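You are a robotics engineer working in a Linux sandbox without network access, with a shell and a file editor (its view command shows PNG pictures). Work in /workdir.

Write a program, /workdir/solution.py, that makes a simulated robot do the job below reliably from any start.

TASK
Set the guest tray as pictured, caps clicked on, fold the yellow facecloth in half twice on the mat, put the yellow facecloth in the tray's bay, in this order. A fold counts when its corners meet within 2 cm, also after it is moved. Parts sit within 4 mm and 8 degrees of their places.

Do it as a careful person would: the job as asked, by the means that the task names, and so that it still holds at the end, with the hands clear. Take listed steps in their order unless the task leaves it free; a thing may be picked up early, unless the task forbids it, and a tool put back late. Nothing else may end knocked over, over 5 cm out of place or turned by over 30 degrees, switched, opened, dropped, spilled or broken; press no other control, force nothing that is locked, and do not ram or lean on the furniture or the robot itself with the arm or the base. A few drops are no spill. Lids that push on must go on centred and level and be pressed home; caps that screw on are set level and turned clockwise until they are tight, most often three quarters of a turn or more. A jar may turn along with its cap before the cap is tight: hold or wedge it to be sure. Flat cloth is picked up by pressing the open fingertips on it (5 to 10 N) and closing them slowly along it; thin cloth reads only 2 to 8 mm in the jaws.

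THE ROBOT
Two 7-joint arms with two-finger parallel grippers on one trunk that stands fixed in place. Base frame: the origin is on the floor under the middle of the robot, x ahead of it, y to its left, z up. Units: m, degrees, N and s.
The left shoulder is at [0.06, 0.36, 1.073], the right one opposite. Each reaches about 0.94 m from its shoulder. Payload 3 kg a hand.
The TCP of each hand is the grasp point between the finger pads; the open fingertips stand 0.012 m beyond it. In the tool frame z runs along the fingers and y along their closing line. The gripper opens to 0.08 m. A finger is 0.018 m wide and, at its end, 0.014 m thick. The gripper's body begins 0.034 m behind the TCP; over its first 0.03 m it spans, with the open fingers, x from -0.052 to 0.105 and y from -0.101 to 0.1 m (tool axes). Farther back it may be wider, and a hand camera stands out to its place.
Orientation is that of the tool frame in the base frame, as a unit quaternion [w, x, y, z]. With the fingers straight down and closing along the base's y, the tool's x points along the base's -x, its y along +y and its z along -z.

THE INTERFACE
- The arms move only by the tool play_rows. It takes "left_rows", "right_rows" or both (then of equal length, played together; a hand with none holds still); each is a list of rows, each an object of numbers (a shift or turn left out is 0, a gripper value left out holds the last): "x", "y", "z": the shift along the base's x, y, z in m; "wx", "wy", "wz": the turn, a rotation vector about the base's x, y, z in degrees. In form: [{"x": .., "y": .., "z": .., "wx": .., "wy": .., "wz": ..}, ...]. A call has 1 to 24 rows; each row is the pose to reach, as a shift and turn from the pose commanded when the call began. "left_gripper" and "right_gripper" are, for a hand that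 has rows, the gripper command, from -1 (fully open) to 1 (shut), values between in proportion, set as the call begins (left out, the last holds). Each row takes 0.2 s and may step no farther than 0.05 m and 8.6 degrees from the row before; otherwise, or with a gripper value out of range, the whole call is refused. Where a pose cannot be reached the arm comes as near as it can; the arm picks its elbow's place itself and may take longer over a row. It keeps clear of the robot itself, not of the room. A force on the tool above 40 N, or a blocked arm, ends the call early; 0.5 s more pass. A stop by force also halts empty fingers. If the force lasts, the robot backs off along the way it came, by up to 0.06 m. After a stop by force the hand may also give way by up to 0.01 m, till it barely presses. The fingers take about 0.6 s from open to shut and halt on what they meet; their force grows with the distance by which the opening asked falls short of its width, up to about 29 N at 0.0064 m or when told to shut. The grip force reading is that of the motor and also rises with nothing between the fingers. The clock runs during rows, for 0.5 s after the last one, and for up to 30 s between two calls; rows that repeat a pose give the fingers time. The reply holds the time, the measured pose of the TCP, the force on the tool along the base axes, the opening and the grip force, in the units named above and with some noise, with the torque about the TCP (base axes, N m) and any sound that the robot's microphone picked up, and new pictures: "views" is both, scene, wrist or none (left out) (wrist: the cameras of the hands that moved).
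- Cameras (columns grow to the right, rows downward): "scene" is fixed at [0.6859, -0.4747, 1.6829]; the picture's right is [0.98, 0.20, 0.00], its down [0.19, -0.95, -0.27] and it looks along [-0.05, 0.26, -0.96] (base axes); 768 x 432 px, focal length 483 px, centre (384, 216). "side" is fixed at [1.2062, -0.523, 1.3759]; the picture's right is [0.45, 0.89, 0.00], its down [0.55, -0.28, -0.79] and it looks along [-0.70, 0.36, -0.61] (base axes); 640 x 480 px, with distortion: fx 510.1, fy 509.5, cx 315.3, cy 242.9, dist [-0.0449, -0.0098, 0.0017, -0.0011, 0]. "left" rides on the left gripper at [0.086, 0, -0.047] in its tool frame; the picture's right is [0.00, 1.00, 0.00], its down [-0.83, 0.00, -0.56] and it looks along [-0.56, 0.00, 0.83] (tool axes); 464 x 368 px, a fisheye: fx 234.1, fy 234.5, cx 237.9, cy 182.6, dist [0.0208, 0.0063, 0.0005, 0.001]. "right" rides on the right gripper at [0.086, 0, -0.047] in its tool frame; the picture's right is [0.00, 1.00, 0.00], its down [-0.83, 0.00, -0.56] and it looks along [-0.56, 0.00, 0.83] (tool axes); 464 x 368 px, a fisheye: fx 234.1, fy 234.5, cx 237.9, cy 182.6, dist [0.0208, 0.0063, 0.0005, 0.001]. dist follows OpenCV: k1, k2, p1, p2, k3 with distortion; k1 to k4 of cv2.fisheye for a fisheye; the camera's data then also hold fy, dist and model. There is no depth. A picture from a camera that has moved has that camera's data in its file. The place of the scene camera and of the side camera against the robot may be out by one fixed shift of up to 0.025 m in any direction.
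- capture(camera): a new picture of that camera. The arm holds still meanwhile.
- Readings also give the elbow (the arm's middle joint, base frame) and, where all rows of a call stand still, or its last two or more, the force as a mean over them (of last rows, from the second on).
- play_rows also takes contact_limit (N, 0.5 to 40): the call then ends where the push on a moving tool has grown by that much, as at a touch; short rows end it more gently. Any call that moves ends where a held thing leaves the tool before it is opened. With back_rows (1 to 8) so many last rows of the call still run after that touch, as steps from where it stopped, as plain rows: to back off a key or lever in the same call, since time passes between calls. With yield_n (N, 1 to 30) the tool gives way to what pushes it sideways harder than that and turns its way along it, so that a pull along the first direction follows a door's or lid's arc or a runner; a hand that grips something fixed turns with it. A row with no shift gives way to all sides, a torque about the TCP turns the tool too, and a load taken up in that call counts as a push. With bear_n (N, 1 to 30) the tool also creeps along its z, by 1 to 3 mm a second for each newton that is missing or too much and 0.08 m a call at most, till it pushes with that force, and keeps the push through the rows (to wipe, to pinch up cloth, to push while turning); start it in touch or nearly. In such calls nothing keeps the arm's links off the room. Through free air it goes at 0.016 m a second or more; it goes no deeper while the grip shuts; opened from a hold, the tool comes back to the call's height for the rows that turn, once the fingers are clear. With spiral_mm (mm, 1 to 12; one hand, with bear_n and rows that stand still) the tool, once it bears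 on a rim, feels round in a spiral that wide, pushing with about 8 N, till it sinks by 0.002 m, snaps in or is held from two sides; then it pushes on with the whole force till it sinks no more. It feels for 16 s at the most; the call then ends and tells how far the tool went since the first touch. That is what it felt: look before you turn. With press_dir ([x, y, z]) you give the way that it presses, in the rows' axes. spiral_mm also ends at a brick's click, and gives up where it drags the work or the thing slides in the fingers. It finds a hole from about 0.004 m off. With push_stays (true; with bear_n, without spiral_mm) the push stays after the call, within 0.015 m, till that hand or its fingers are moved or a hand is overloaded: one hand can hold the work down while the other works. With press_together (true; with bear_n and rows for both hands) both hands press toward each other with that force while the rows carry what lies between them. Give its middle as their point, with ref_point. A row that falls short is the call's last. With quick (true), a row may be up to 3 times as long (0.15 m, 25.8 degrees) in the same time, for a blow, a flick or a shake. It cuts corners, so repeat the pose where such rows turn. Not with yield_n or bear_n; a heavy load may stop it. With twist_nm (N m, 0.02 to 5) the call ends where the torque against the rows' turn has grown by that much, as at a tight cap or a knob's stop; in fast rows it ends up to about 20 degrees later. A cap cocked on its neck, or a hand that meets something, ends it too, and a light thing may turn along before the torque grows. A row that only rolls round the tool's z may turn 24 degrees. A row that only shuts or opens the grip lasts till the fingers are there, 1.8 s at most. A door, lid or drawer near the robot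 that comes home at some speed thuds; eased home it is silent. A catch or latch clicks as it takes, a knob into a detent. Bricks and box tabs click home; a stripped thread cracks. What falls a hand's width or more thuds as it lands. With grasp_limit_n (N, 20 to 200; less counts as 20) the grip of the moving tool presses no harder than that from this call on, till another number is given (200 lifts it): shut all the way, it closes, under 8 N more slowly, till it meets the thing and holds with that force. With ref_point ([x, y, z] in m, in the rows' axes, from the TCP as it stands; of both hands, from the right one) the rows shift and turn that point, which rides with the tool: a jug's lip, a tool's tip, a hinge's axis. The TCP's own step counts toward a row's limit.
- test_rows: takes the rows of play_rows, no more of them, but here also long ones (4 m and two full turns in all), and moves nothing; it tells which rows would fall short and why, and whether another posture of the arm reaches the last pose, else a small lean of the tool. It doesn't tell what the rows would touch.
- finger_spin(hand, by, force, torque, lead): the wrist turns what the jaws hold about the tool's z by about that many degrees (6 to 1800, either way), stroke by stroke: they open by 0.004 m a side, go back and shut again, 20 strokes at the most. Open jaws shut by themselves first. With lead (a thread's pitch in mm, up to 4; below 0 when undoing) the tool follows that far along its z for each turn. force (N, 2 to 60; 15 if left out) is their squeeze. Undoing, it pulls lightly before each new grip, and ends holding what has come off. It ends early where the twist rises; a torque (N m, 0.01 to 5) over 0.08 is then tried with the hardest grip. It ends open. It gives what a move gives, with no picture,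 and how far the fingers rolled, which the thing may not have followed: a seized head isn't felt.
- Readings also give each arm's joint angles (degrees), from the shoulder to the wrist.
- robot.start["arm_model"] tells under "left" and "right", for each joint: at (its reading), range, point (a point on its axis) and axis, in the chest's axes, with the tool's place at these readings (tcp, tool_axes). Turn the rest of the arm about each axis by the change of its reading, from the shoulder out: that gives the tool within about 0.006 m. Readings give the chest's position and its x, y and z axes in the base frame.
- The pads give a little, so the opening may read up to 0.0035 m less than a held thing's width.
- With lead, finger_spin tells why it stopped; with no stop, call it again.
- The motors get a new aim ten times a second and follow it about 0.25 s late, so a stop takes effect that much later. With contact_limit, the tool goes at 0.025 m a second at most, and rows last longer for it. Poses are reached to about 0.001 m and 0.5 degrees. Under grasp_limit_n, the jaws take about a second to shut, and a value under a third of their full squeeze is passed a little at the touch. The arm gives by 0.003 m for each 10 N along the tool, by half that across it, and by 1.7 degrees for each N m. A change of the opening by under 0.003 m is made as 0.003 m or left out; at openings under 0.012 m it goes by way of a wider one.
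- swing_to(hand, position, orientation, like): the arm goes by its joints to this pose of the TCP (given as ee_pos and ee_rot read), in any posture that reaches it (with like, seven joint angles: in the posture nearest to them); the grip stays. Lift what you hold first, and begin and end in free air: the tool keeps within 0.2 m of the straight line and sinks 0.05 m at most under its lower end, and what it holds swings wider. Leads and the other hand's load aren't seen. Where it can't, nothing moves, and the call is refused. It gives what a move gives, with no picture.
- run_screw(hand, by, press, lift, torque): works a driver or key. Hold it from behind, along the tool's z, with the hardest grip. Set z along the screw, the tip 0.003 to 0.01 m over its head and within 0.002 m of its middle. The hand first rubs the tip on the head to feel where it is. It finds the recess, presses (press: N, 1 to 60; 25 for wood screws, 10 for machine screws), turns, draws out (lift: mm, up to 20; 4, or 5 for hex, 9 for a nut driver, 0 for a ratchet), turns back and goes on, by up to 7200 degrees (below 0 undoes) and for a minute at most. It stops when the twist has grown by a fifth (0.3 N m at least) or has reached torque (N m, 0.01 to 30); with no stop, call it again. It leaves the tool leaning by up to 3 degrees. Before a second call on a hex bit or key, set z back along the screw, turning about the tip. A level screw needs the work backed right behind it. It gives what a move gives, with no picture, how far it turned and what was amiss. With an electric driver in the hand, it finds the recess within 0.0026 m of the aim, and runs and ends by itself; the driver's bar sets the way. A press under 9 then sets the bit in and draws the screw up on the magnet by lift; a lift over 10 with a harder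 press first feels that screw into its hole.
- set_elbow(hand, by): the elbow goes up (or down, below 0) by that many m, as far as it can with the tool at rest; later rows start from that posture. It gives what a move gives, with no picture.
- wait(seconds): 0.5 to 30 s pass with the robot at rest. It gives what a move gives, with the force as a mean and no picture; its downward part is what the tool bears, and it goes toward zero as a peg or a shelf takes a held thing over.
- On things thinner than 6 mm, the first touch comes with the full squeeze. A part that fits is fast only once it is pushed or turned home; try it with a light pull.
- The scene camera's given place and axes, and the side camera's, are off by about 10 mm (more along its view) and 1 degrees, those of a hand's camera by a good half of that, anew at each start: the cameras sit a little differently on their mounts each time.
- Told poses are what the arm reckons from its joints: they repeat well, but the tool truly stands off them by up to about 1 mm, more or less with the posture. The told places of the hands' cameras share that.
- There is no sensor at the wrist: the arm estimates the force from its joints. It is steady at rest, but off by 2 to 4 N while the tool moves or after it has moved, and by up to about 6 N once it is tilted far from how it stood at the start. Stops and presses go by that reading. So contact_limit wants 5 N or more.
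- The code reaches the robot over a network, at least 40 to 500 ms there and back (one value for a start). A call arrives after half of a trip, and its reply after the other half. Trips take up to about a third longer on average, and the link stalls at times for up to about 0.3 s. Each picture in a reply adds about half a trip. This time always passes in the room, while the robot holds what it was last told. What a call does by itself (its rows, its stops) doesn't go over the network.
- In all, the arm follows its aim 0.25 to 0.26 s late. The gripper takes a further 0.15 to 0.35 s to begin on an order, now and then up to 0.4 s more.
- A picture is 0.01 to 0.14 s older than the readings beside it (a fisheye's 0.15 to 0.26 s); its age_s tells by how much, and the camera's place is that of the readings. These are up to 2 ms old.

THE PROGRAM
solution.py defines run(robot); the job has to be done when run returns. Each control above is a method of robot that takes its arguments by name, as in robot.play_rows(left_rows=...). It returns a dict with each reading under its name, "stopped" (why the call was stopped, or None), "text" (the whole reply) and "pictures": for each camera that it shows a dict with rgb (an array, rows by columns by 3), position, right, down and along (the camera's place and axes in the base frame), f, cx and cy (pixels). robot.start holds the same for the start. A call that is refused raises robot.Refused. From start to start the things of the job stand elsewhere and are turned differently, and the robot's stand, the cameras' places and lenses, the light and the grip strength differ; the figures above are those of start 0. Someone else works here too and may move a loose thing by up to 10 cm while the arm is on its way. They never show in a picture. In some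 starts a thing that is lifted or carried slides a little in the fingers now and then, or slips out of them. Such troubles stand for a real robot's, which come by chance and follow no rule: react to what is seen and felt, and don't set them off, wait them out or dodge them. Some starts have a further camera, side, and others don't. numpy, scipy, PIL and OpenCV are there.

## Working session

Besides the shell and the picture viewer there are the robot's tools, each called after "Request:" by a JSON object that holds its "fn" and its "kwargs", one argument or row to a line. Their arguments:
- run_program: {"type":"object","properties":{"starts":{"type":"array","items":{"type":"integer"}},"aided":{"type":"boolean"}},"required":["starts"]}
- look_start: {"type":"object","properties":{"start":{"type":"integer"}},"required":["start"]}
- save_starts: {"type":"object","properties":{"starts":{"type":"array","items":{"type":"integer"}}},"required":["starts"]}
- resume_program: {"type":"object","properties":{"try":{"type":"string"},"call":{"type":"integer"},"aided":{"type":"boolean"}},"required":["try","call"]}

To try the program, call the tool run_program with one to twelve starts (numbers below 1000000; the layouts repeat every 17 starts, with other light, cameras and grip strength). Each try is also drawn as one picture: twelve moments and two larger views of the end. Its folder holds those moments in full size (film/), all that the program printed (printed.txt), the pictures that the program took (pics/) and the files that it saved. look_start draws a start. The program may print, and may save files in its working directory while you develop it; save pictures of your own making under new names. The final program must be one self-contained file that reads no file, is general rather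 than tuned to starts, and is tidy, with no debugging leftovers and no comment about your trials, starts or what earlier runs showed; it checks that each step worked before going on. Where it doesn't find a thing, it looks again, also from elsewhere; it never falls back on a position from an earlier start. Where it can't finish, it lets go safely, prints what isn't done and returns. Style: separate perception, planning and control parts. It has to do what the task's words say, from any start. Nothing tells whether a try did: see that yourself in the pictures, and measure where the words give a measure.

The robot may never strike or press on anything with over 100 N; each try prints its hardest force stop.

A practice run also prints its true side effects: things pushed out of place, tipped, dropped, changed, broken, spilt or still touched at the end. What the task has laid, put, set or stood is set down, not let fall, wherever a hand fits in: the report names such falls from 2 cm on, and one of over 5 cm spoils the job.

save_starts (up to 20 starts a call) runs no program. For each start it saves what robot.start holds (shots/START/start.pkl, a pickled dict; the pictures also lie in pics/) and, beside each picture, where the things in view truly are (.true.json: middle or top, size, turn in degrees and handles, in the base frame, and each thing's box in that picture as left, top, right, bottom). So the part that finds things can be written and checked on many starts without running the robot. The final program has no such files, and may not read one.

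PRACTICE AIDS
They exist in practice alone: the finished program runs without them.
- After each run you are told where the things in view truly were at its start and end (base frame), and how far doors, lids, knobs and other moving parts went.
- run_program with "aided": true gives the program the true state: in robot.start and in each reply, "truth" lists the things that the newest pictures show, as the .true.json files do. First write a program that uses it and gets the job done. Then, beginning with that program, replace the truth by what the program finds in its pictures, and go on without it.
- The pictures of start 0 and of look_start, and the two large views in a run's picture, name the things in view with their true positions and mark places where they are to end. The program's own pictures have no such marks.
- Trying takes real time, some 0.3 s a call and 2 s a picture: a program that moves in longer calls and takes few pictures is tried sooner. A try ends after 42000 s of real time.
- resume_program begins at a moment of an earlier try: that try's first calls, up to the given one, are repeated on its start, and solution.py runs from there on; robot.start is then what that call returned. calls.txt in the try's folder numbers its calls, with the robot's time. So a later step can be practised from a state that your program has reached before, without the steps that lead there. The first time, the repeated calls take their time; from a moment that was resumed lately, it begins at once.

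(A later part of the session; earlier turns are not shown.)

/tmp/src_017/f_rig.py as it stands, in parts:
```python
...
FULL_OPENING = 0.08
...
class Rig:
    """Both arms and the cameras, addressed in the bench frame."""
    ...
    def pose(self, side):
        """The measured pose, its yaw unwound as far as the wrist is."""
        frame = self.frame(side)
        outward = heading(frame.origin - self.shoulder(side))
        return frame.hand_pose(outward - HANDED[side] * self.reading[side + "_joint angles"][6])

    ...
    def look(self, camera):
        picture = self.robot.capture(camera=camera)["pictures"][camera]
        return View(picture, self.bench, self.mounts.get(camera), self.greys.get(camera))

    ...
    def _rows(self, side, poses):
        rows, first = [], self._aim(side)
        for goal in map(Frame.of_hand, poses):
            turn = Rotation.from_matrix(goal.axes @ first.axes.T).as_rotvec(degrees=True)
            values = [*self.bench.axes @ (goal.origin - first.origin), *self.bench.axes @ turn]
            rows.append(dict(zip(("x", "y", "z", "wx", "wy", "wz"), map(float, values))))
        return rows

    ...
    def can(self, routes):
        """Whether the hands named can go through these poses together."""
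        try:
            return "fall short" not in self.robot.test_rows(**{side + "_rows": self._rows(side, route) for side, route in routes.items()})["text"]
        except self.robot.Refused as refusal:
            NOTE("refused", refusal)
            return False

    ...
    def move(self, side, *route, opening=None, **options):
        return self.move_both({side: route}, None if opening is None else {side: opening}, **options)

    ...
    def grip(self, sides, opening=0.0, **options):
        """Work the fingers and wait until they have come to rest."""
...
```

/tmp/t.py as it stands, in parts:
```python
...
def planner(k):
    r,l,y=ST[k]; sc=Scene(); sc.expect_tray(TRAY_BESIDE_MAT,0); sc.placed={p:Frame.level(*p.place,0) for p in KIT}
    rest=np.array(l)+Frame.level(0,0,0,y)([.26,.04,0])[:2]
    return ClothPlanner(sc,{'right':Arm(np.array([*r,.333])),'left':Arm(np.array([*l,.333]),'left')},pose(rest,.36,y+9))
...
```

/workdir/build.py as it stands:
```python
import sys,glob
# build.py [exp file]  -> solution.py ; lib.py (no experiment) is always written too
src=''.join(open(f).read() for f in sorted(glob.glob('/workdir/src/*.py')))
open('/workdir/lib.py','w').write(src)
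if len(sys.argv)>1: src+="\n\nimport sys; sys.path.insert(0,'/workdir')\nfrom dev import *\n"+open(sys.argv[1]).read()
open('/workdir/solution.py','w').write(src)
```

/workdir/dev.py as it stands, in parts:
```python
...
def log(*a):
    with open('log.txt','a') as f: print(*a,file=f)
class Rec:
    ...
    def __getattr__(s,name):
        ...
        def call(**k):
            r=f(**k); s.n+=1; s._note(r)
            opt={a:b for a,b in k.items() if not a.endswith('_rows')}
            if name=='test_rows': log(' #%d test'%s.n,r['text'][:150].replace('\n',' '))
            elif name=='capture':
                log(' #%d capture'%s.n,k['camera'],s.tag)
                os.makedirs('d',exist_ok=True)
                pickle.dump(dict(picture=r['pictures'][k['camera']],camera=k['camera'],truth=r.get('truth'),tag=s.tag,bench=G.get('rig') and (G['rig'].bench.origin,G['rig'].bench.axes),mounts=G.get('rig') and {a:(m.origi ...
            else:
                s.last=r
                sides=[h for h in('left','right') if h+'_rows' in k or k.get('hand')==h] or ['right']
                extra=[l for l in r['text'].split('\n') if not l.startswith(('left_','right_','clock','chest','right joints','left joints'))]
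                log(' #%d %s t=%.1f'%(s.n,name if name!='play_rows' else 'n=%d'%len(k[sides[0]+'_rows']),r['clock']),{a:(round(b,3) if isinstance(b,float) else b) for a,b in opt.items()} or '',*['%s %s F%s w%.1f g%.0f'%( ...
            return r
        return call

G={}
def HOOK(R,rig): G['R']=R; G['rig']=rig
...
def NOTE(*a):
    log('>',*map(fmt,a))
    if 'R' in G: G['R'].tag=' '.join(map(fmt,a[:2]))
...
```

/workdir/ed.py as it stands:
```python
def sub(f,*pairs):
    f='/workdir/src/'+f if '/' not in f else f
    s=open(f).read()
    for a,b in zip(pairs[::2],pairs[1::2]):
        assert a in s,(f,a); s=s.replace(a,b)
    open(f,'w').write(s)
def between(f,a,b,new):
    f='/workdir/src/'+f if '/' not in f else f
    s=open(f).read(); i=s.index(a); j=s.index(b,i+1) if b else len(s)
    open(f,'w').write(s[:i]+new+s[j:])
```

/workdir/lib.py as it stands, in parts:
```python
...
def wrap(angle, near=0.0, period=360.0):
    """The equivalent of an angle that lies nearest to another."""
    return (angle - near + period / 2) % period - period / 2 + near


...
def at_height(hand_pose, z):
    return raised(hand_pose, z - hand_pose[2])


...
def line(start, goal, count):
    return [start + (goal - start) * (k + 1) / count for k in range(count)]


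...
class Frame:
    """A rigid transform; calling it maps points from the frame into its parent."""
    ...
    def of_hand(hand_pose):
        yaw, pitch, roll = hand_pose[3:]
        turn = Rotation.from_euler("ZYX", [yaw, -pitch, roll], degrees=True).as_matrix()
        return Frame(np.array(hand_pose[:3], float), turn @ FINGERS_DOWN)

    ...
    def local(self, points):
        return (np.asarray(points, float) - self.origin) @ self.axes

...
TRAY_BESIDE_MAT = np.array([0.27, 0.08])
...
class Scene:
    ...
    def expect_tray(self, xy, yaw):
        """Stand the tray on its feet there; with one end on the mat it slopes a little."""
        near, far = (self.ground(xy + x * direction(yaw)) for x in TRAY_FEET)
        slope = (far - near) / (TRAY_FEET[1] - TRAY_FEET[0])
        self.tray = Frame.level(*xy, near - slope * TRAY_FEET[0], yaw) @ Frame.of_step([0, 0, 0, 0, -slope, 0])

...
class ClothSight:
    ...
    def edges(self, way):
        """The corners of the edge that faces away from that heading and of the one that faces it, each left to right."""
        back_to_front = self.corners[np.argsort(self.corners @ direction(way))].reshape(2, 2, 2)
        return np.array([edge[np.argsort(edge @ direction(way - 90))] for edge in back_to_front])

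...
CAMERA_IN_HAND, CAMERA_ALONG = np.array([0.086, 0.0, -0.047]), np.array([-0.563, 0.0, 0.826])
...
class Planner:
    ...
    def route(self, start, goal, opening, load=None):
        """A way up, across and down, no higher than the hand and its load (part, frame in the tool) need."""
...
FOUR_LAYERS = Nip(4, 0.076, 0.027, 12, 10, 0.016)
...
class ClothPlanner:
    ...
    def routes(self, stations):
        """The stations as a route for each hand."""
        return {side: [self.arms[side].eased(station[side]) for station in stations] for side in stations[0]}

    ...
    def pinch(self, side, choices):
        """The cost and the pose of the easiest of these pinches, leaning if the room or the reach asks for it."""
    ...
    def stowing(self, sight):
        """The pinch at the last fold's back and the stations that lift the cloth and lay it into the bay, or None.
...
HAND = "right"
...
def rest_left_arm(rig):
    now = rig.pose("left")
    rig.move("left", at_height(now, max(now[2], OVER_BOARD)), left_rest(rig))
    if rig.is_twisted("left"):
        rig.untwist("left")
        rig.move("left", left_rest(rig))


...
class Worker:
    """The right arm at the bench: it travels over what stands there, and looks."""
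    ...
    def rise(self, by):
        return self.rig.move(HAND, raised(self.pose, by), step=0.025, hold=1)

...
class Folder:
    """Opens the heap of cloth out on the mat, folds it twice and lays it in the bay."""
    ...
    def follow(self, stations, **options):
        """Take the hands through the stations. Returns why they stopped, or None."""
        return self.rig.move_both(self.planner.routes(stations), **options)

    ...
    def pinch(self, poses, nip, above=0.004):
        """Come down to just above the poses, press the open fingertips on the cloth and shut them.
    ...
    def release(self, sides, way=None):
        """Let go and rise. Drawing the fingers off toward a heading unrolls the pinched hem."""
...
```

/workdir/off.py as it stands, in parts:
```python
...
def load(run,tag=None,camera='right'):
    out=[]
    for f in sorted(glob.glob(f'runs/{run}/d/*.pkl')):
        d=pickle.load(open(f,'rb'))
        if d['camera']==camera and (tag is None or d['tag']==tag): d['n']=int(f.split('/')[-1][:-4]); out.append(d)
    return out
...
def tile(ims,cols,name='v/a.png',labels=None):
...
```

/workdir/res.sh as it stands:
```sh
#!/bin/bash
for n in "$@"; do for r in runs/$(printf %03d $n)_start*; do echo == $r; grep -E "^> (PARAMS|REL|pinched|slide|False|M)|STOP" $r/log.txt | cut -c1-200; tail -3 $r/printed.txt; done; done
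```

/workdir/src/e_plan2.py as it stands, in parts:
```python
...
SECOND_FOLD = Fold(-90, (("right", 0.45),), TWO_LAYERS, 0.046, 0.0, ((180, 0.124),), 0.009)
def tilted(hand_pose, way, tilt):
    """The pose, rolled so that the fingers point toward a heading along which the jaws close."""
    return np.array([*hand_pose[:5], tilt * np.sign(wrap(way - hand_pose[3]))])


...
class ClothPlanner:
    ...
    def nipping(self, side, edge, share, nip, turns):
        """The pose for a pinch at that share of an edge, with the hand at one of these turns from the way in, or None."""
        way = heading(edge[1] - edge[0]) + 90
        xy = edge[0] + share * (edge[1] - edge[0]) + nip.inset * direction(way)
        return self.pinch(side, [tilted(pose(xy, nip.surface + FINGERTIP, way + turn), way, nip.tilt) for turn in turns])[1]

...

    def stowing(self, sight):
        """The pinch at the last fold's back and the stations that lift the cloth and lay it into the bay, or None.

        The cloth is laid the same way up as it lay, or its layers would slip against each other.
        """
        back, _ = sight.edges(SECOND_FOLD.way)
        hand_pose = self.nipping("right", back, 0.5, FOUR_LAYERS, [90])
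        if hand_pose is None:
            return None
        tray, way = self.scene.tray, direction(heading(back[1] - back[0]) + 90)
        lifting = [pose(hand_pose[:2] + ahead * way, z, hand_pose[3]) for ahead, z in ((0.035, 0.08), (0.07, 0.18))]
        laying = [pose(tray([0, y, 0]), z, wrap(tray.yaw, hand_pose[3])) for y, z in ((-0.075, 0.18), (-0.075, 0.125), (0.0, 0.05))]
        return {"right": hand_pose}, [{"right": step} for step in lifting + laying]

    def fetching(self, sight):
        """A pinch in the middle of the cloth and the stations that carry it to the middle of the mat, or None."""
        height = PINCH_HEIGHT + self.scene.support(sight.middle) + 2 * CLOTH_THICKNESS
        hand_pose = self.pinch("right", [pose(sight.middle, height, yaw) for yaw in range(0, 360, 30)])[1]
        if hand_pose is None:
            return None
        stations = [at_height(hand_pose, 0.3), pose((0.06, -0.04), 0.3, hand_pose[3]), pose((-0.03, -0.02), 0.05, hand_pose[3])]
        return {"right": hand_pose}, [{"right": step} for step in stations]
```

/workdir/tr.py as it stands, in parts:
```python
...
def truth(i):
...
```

View /workdir/v/a.png

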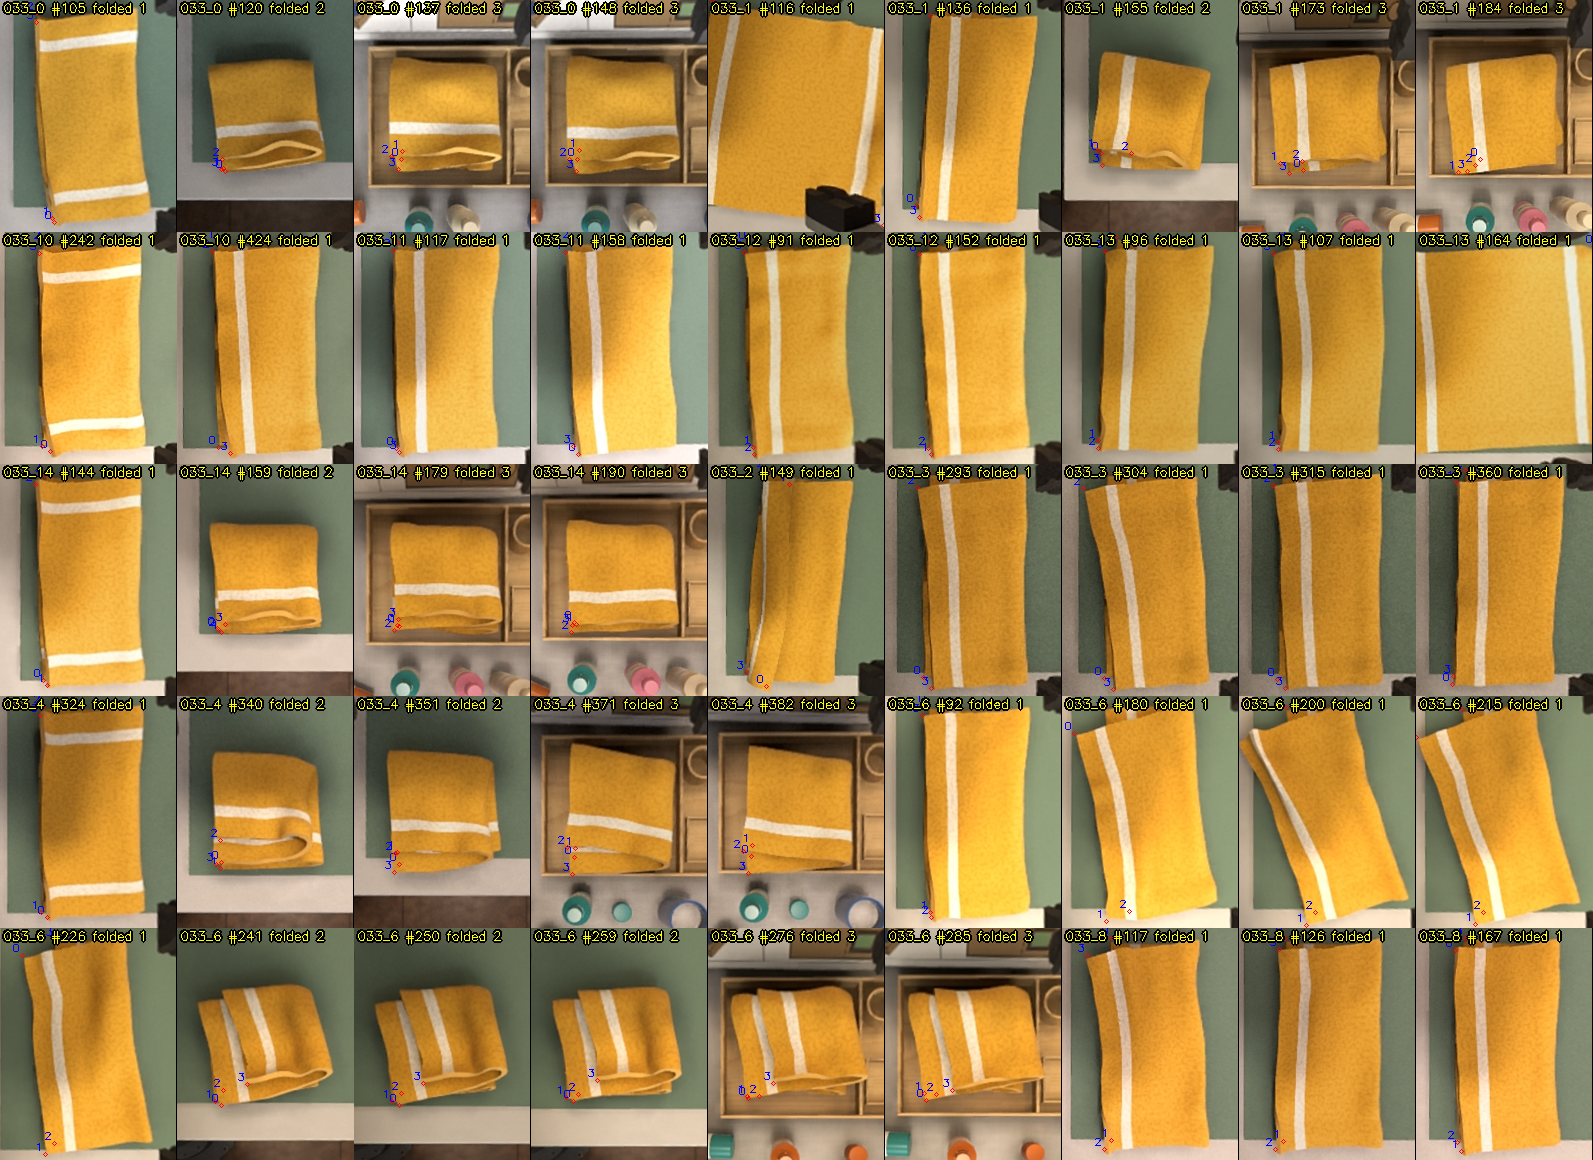

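```bash
cd /workdir
cat > /tmp/e.py <<'EOF'
from ed import *
sub('f_rig.py','''        """Whether the hands named can go through these poses together."""
        try:
            return "fall short" not in self.robot.test_rows(**{side + "_rows": self._rows(side, route) for side, route in routes.items()})["text"]
''','''        """Whether the hands named can go through these poses together."""
        rows = {side + "_rows": self._rows(side, line(self.pose(side), route[0], 4) + route[1:]) for side, route in routes.items()}
        try:
            return "fall short" not in self.robot.test_rows(**rows)["text"]
''')
sub('./dev.py',"""' | '.join(extra)[:300])
""","""' | '.join(extra)[:300])
                if G.get('trace') and 'yellow facecloth' in s.truth:
                    C=G['rig'].bench.local(s.truth['yellow facecloth']['own_corners'])[G['trace']]*1000; log('    = corners',C[0].round().astype(int).tolist(),(C[1:]-C[0]).round().astype(int).tolist())
""")
EOF
./py /tmp/e.py
cat > exp/cl.py <<'EOF'
def tc(R,rig): return rig.bench.local(R.truth['yellow facecloth']['own_corners'])
def mm(a): return np.round(1000*np.asarray(a)).astype(int).tolist()
def resumed(robot,run='014_start9',n=91,rest=True):
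    import pickle
    R=Rec(robot); rig=Rig(R); HOOK(R,rig); d=pickle.load(open(f'/workdir/runs/{run}/d/{n:03d}.pkl','rb'))
    rig.bench=Frame(*d['bench']); rig.mounts={k:Frame(*v) for k,v in d['mounts'].items()}; rig.greys=d['greys']
    w=Worker(rig); w.scene.expect_tray(TRAY_BESIDE_MAT,0)
    if rest: rest_left_arm(rig)
    return R,rig,w,Folder(w)
def pop():
    L=open('/workdir/exp/queue').read().strip().split('\n'); open('/workdir/exp/queue','w').write('\n'.join(L[1:])); log('> PARAMS',L[0]); return eval('dict(%s)'%L[0])
def layers(R,rig):
    G['order']=np.argsort(tc(R,rig)[:,2]).tolist(); return G['order']
def rel(R,rig,what):
    C=tc(R,rig)[G['order']]; D=np.linalg.norm(C[:,None,:2]-C[None,:,:2],axis=2).max()
    log('> REL',what,'u',mm(C[0,1]-C[1:,1]),'v',mm(C[1:,0]-C[0,0]),'z',mm(C[:,2]),'max',mm(D),'at',mm(C[0,:2]))
def watch(rig,xy,z,yaw,pitch=15):
    "put the left camera there, looking toward yaw"
    axes=Frame.of_hand(pose((0,0),0,yaw,pitch)).axes; p=np.array([*xy,z])-axes@CAMERA_IN_HAND
    goal=pose(p,p[2],yaw,pitch); now=rig.pose('left'); h=max(now[2],goal[2]); rig.move('left',at_height(goal,h),goal,opening=FULL_OPENING,hold=1)
def snap(rig,tag): NOTE('snap',tag); rig.look('left')
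EOF
cat exp/cl.py - > exp/x.py <<'EOF'
def run(robot):
    P=pop(); R,rig,w,f=resumed(robot,P['run'],P['n'])
    sight=f.look((-.03,-.1),.27,90,.019); G['trace']=layers(R,rig); rel(R,rig,'start')
    poses,st=f.planner.stowing(sight)
    watch(rig,(-.26,-.02),.09,0,25); snap(rig,'before'); w.look()
    f.pinch(poses,FOUR_LAYERS); snap(rig,'pinched'); rel(R,rig,'pinched')
    f.follow(st[:1],step=.025); snap(rig,'lift1')
    f.follow(st[1:2],step=.025); snap(rig,'lift2')
    f.follow(st[2:3],step=.025); watch(rig,(-.02,.08),.11,0,20); snap(rig,'over')
    f.follow(st[3:4],step=.015); snap(rig,'touch')
    for k,p in enumerate(line(st[3]['right'],st[4]['right'],3)): f.follow([{'right':p}],step=.015); snap(rig,'lay%d'%k); rel(R,rig,'lay')
    rig.grip([HAND],.06); snap(rig,'open'); rel(R,rig,'open'); w.rise(.06); snap(rig,'risen'); rel(R,rig,'end')
EOF
echo "run='033_start0',n=120" > exp/queue; python build.py exp/x.py
cat > snaps.py <<'EOF'
"snaps.py RUNS x0,x1,y0,y1 scale cols: left camera snaps"
from off import *
box=list(map(int,sys.argv[2].split(','))) if len(sys.argv)>2 else [100,364,40,260]; sc=float(sys.argv[3]) if len(sys.argv)>3 else 1; ims=[];lab=[]
for n in sys.argv[1].split(','):
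    for r in sorted(glob.glob(f'runs/{int(n):03d}_start*')):
        for d in load(r[5:],camera='left'):
            ims.append(cv2.resize(d['picture']['rgb'][box[2]:box[3],box[0]:box[1]],None,fx=sc,fy=sc,interpolation=cv2.INTER_CUBIC)); lab.append(n+d['tag'][4:])
tile(ims,int(sys.argv[4]) if len(sys.argv)>4 else int(1590/ims[0].shape[1]),labels=lab)
EOF
```

```text
(no output)
```

Request:
{"fn": "resume_program", "kwargs": {
  "try": "033_start0",
  "call": 120,
  "aided": true
}}

```text
start 0: the program ran to its end; ended at 337 s after 33 calls; force stops 0; side effects: none; picture: runs/034_start0/film.png
truly, at the start (base frame, m): soap dish middle [0.908, -0.235, 0.749], turned -1.0 degrees; soap rest middle [0.868, -0.304, 0.746], turned 9.0 degrees; guest soap middle [0.785, -0.288, 0.749], turned 75.0 degrees; cotton pot middle [0.824, -0.214, 0.763], turned -2.0 degrees; pot lid middle [0.716, -0.33, 0.749], turned -91.0 degrees; shampoo bottle middle [0.661, -0.209, 0.78], turned 4.0 degrees; lotion bottle middle [0.709, -0.258, 0.78], turned 7.0 degrees; shower gel bottle middle [0.71, -0.208, 0.78], turned 11.0 degrees; bath oil bottle middle [0.597, -0.219, 0.78], turned -13.0 degrees; bottle cap middle [0.565, -0.337, 0.748], turned 169.0 degrees; bottle cap middle [0.66, -0.311, 0.748], turned 43.0 degrees; bottle cap middle [0.614, -0.274, 0.748], turned -103.0 degrees; bottle cap middle [0.665, -0.265, 0.748], turned 0.0 degrees; yellow facecloth middle [0.431, -0.164, 0.771], its own corners [[0.386, -0.255, 0.753], [0.436, -0.189, 0.746], [0.484, -0.079, 0.812], [0.371, -0.232, 0.766]], 22% lying open; mat top [0.415, -0.164, 0.743], turned 0.0 degrees; tray's bay top [0.685, -0.084, 0.748], turned 0.0 degrees
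truly, at the end (base frame, m): soap dish middle [0.908, -0.235, 0.749], turned -1.0 degrees; soap rest middle [0.868, -0.304, 0.746], turned 9.0 degrees; guest soap middle [0.785, -0.288, 0.749], turned 75.0 degrees; cotton pot middle [0.824, -0.214, 0.763], turned -2.0 degrees; pot lid middle [0.716, -0.33, 0.749], turned -91.0 degrees; shampoo bottle middle [0.661, -0.209, 0.78], turned 4.0 degrees; lotion bottle middle [0.709, -0.258, 0.78], turned 7.0 degrees; shower gel bottle middle [0.71, -0.208, 0.78], turned 11.0 degrees; bath oil bottle middle [0.55, -0.205, 0.758], turned 96.0 degrees; bottle cap middle [0.565, -0.337, 0.748], turned 169.0 degrees; bottle cap middle [0.66, -0.311, 0.748], turned 43.0 degrees; bottle cap middle [0.614, -0.274, 0.748], turned -103.0 degrees; bottle cap middle [0.665, -0.265, 0.748], turned 0.0 degrees; yellow facecloth middle [0.686, -0.088, 0.765], its own corners [[0.649, -0.148, 0.751], [0.632, -0.108, 0.756], [0.632, -0.15, 0.772], [0.639, -0.161, 0.759]], 26% lying open; mat top [0.415, -0.164, 0.743], turned 0.0 degrees; tray's bay top [0.685, -0.084, 0.748], turned 0.0 degrees
```

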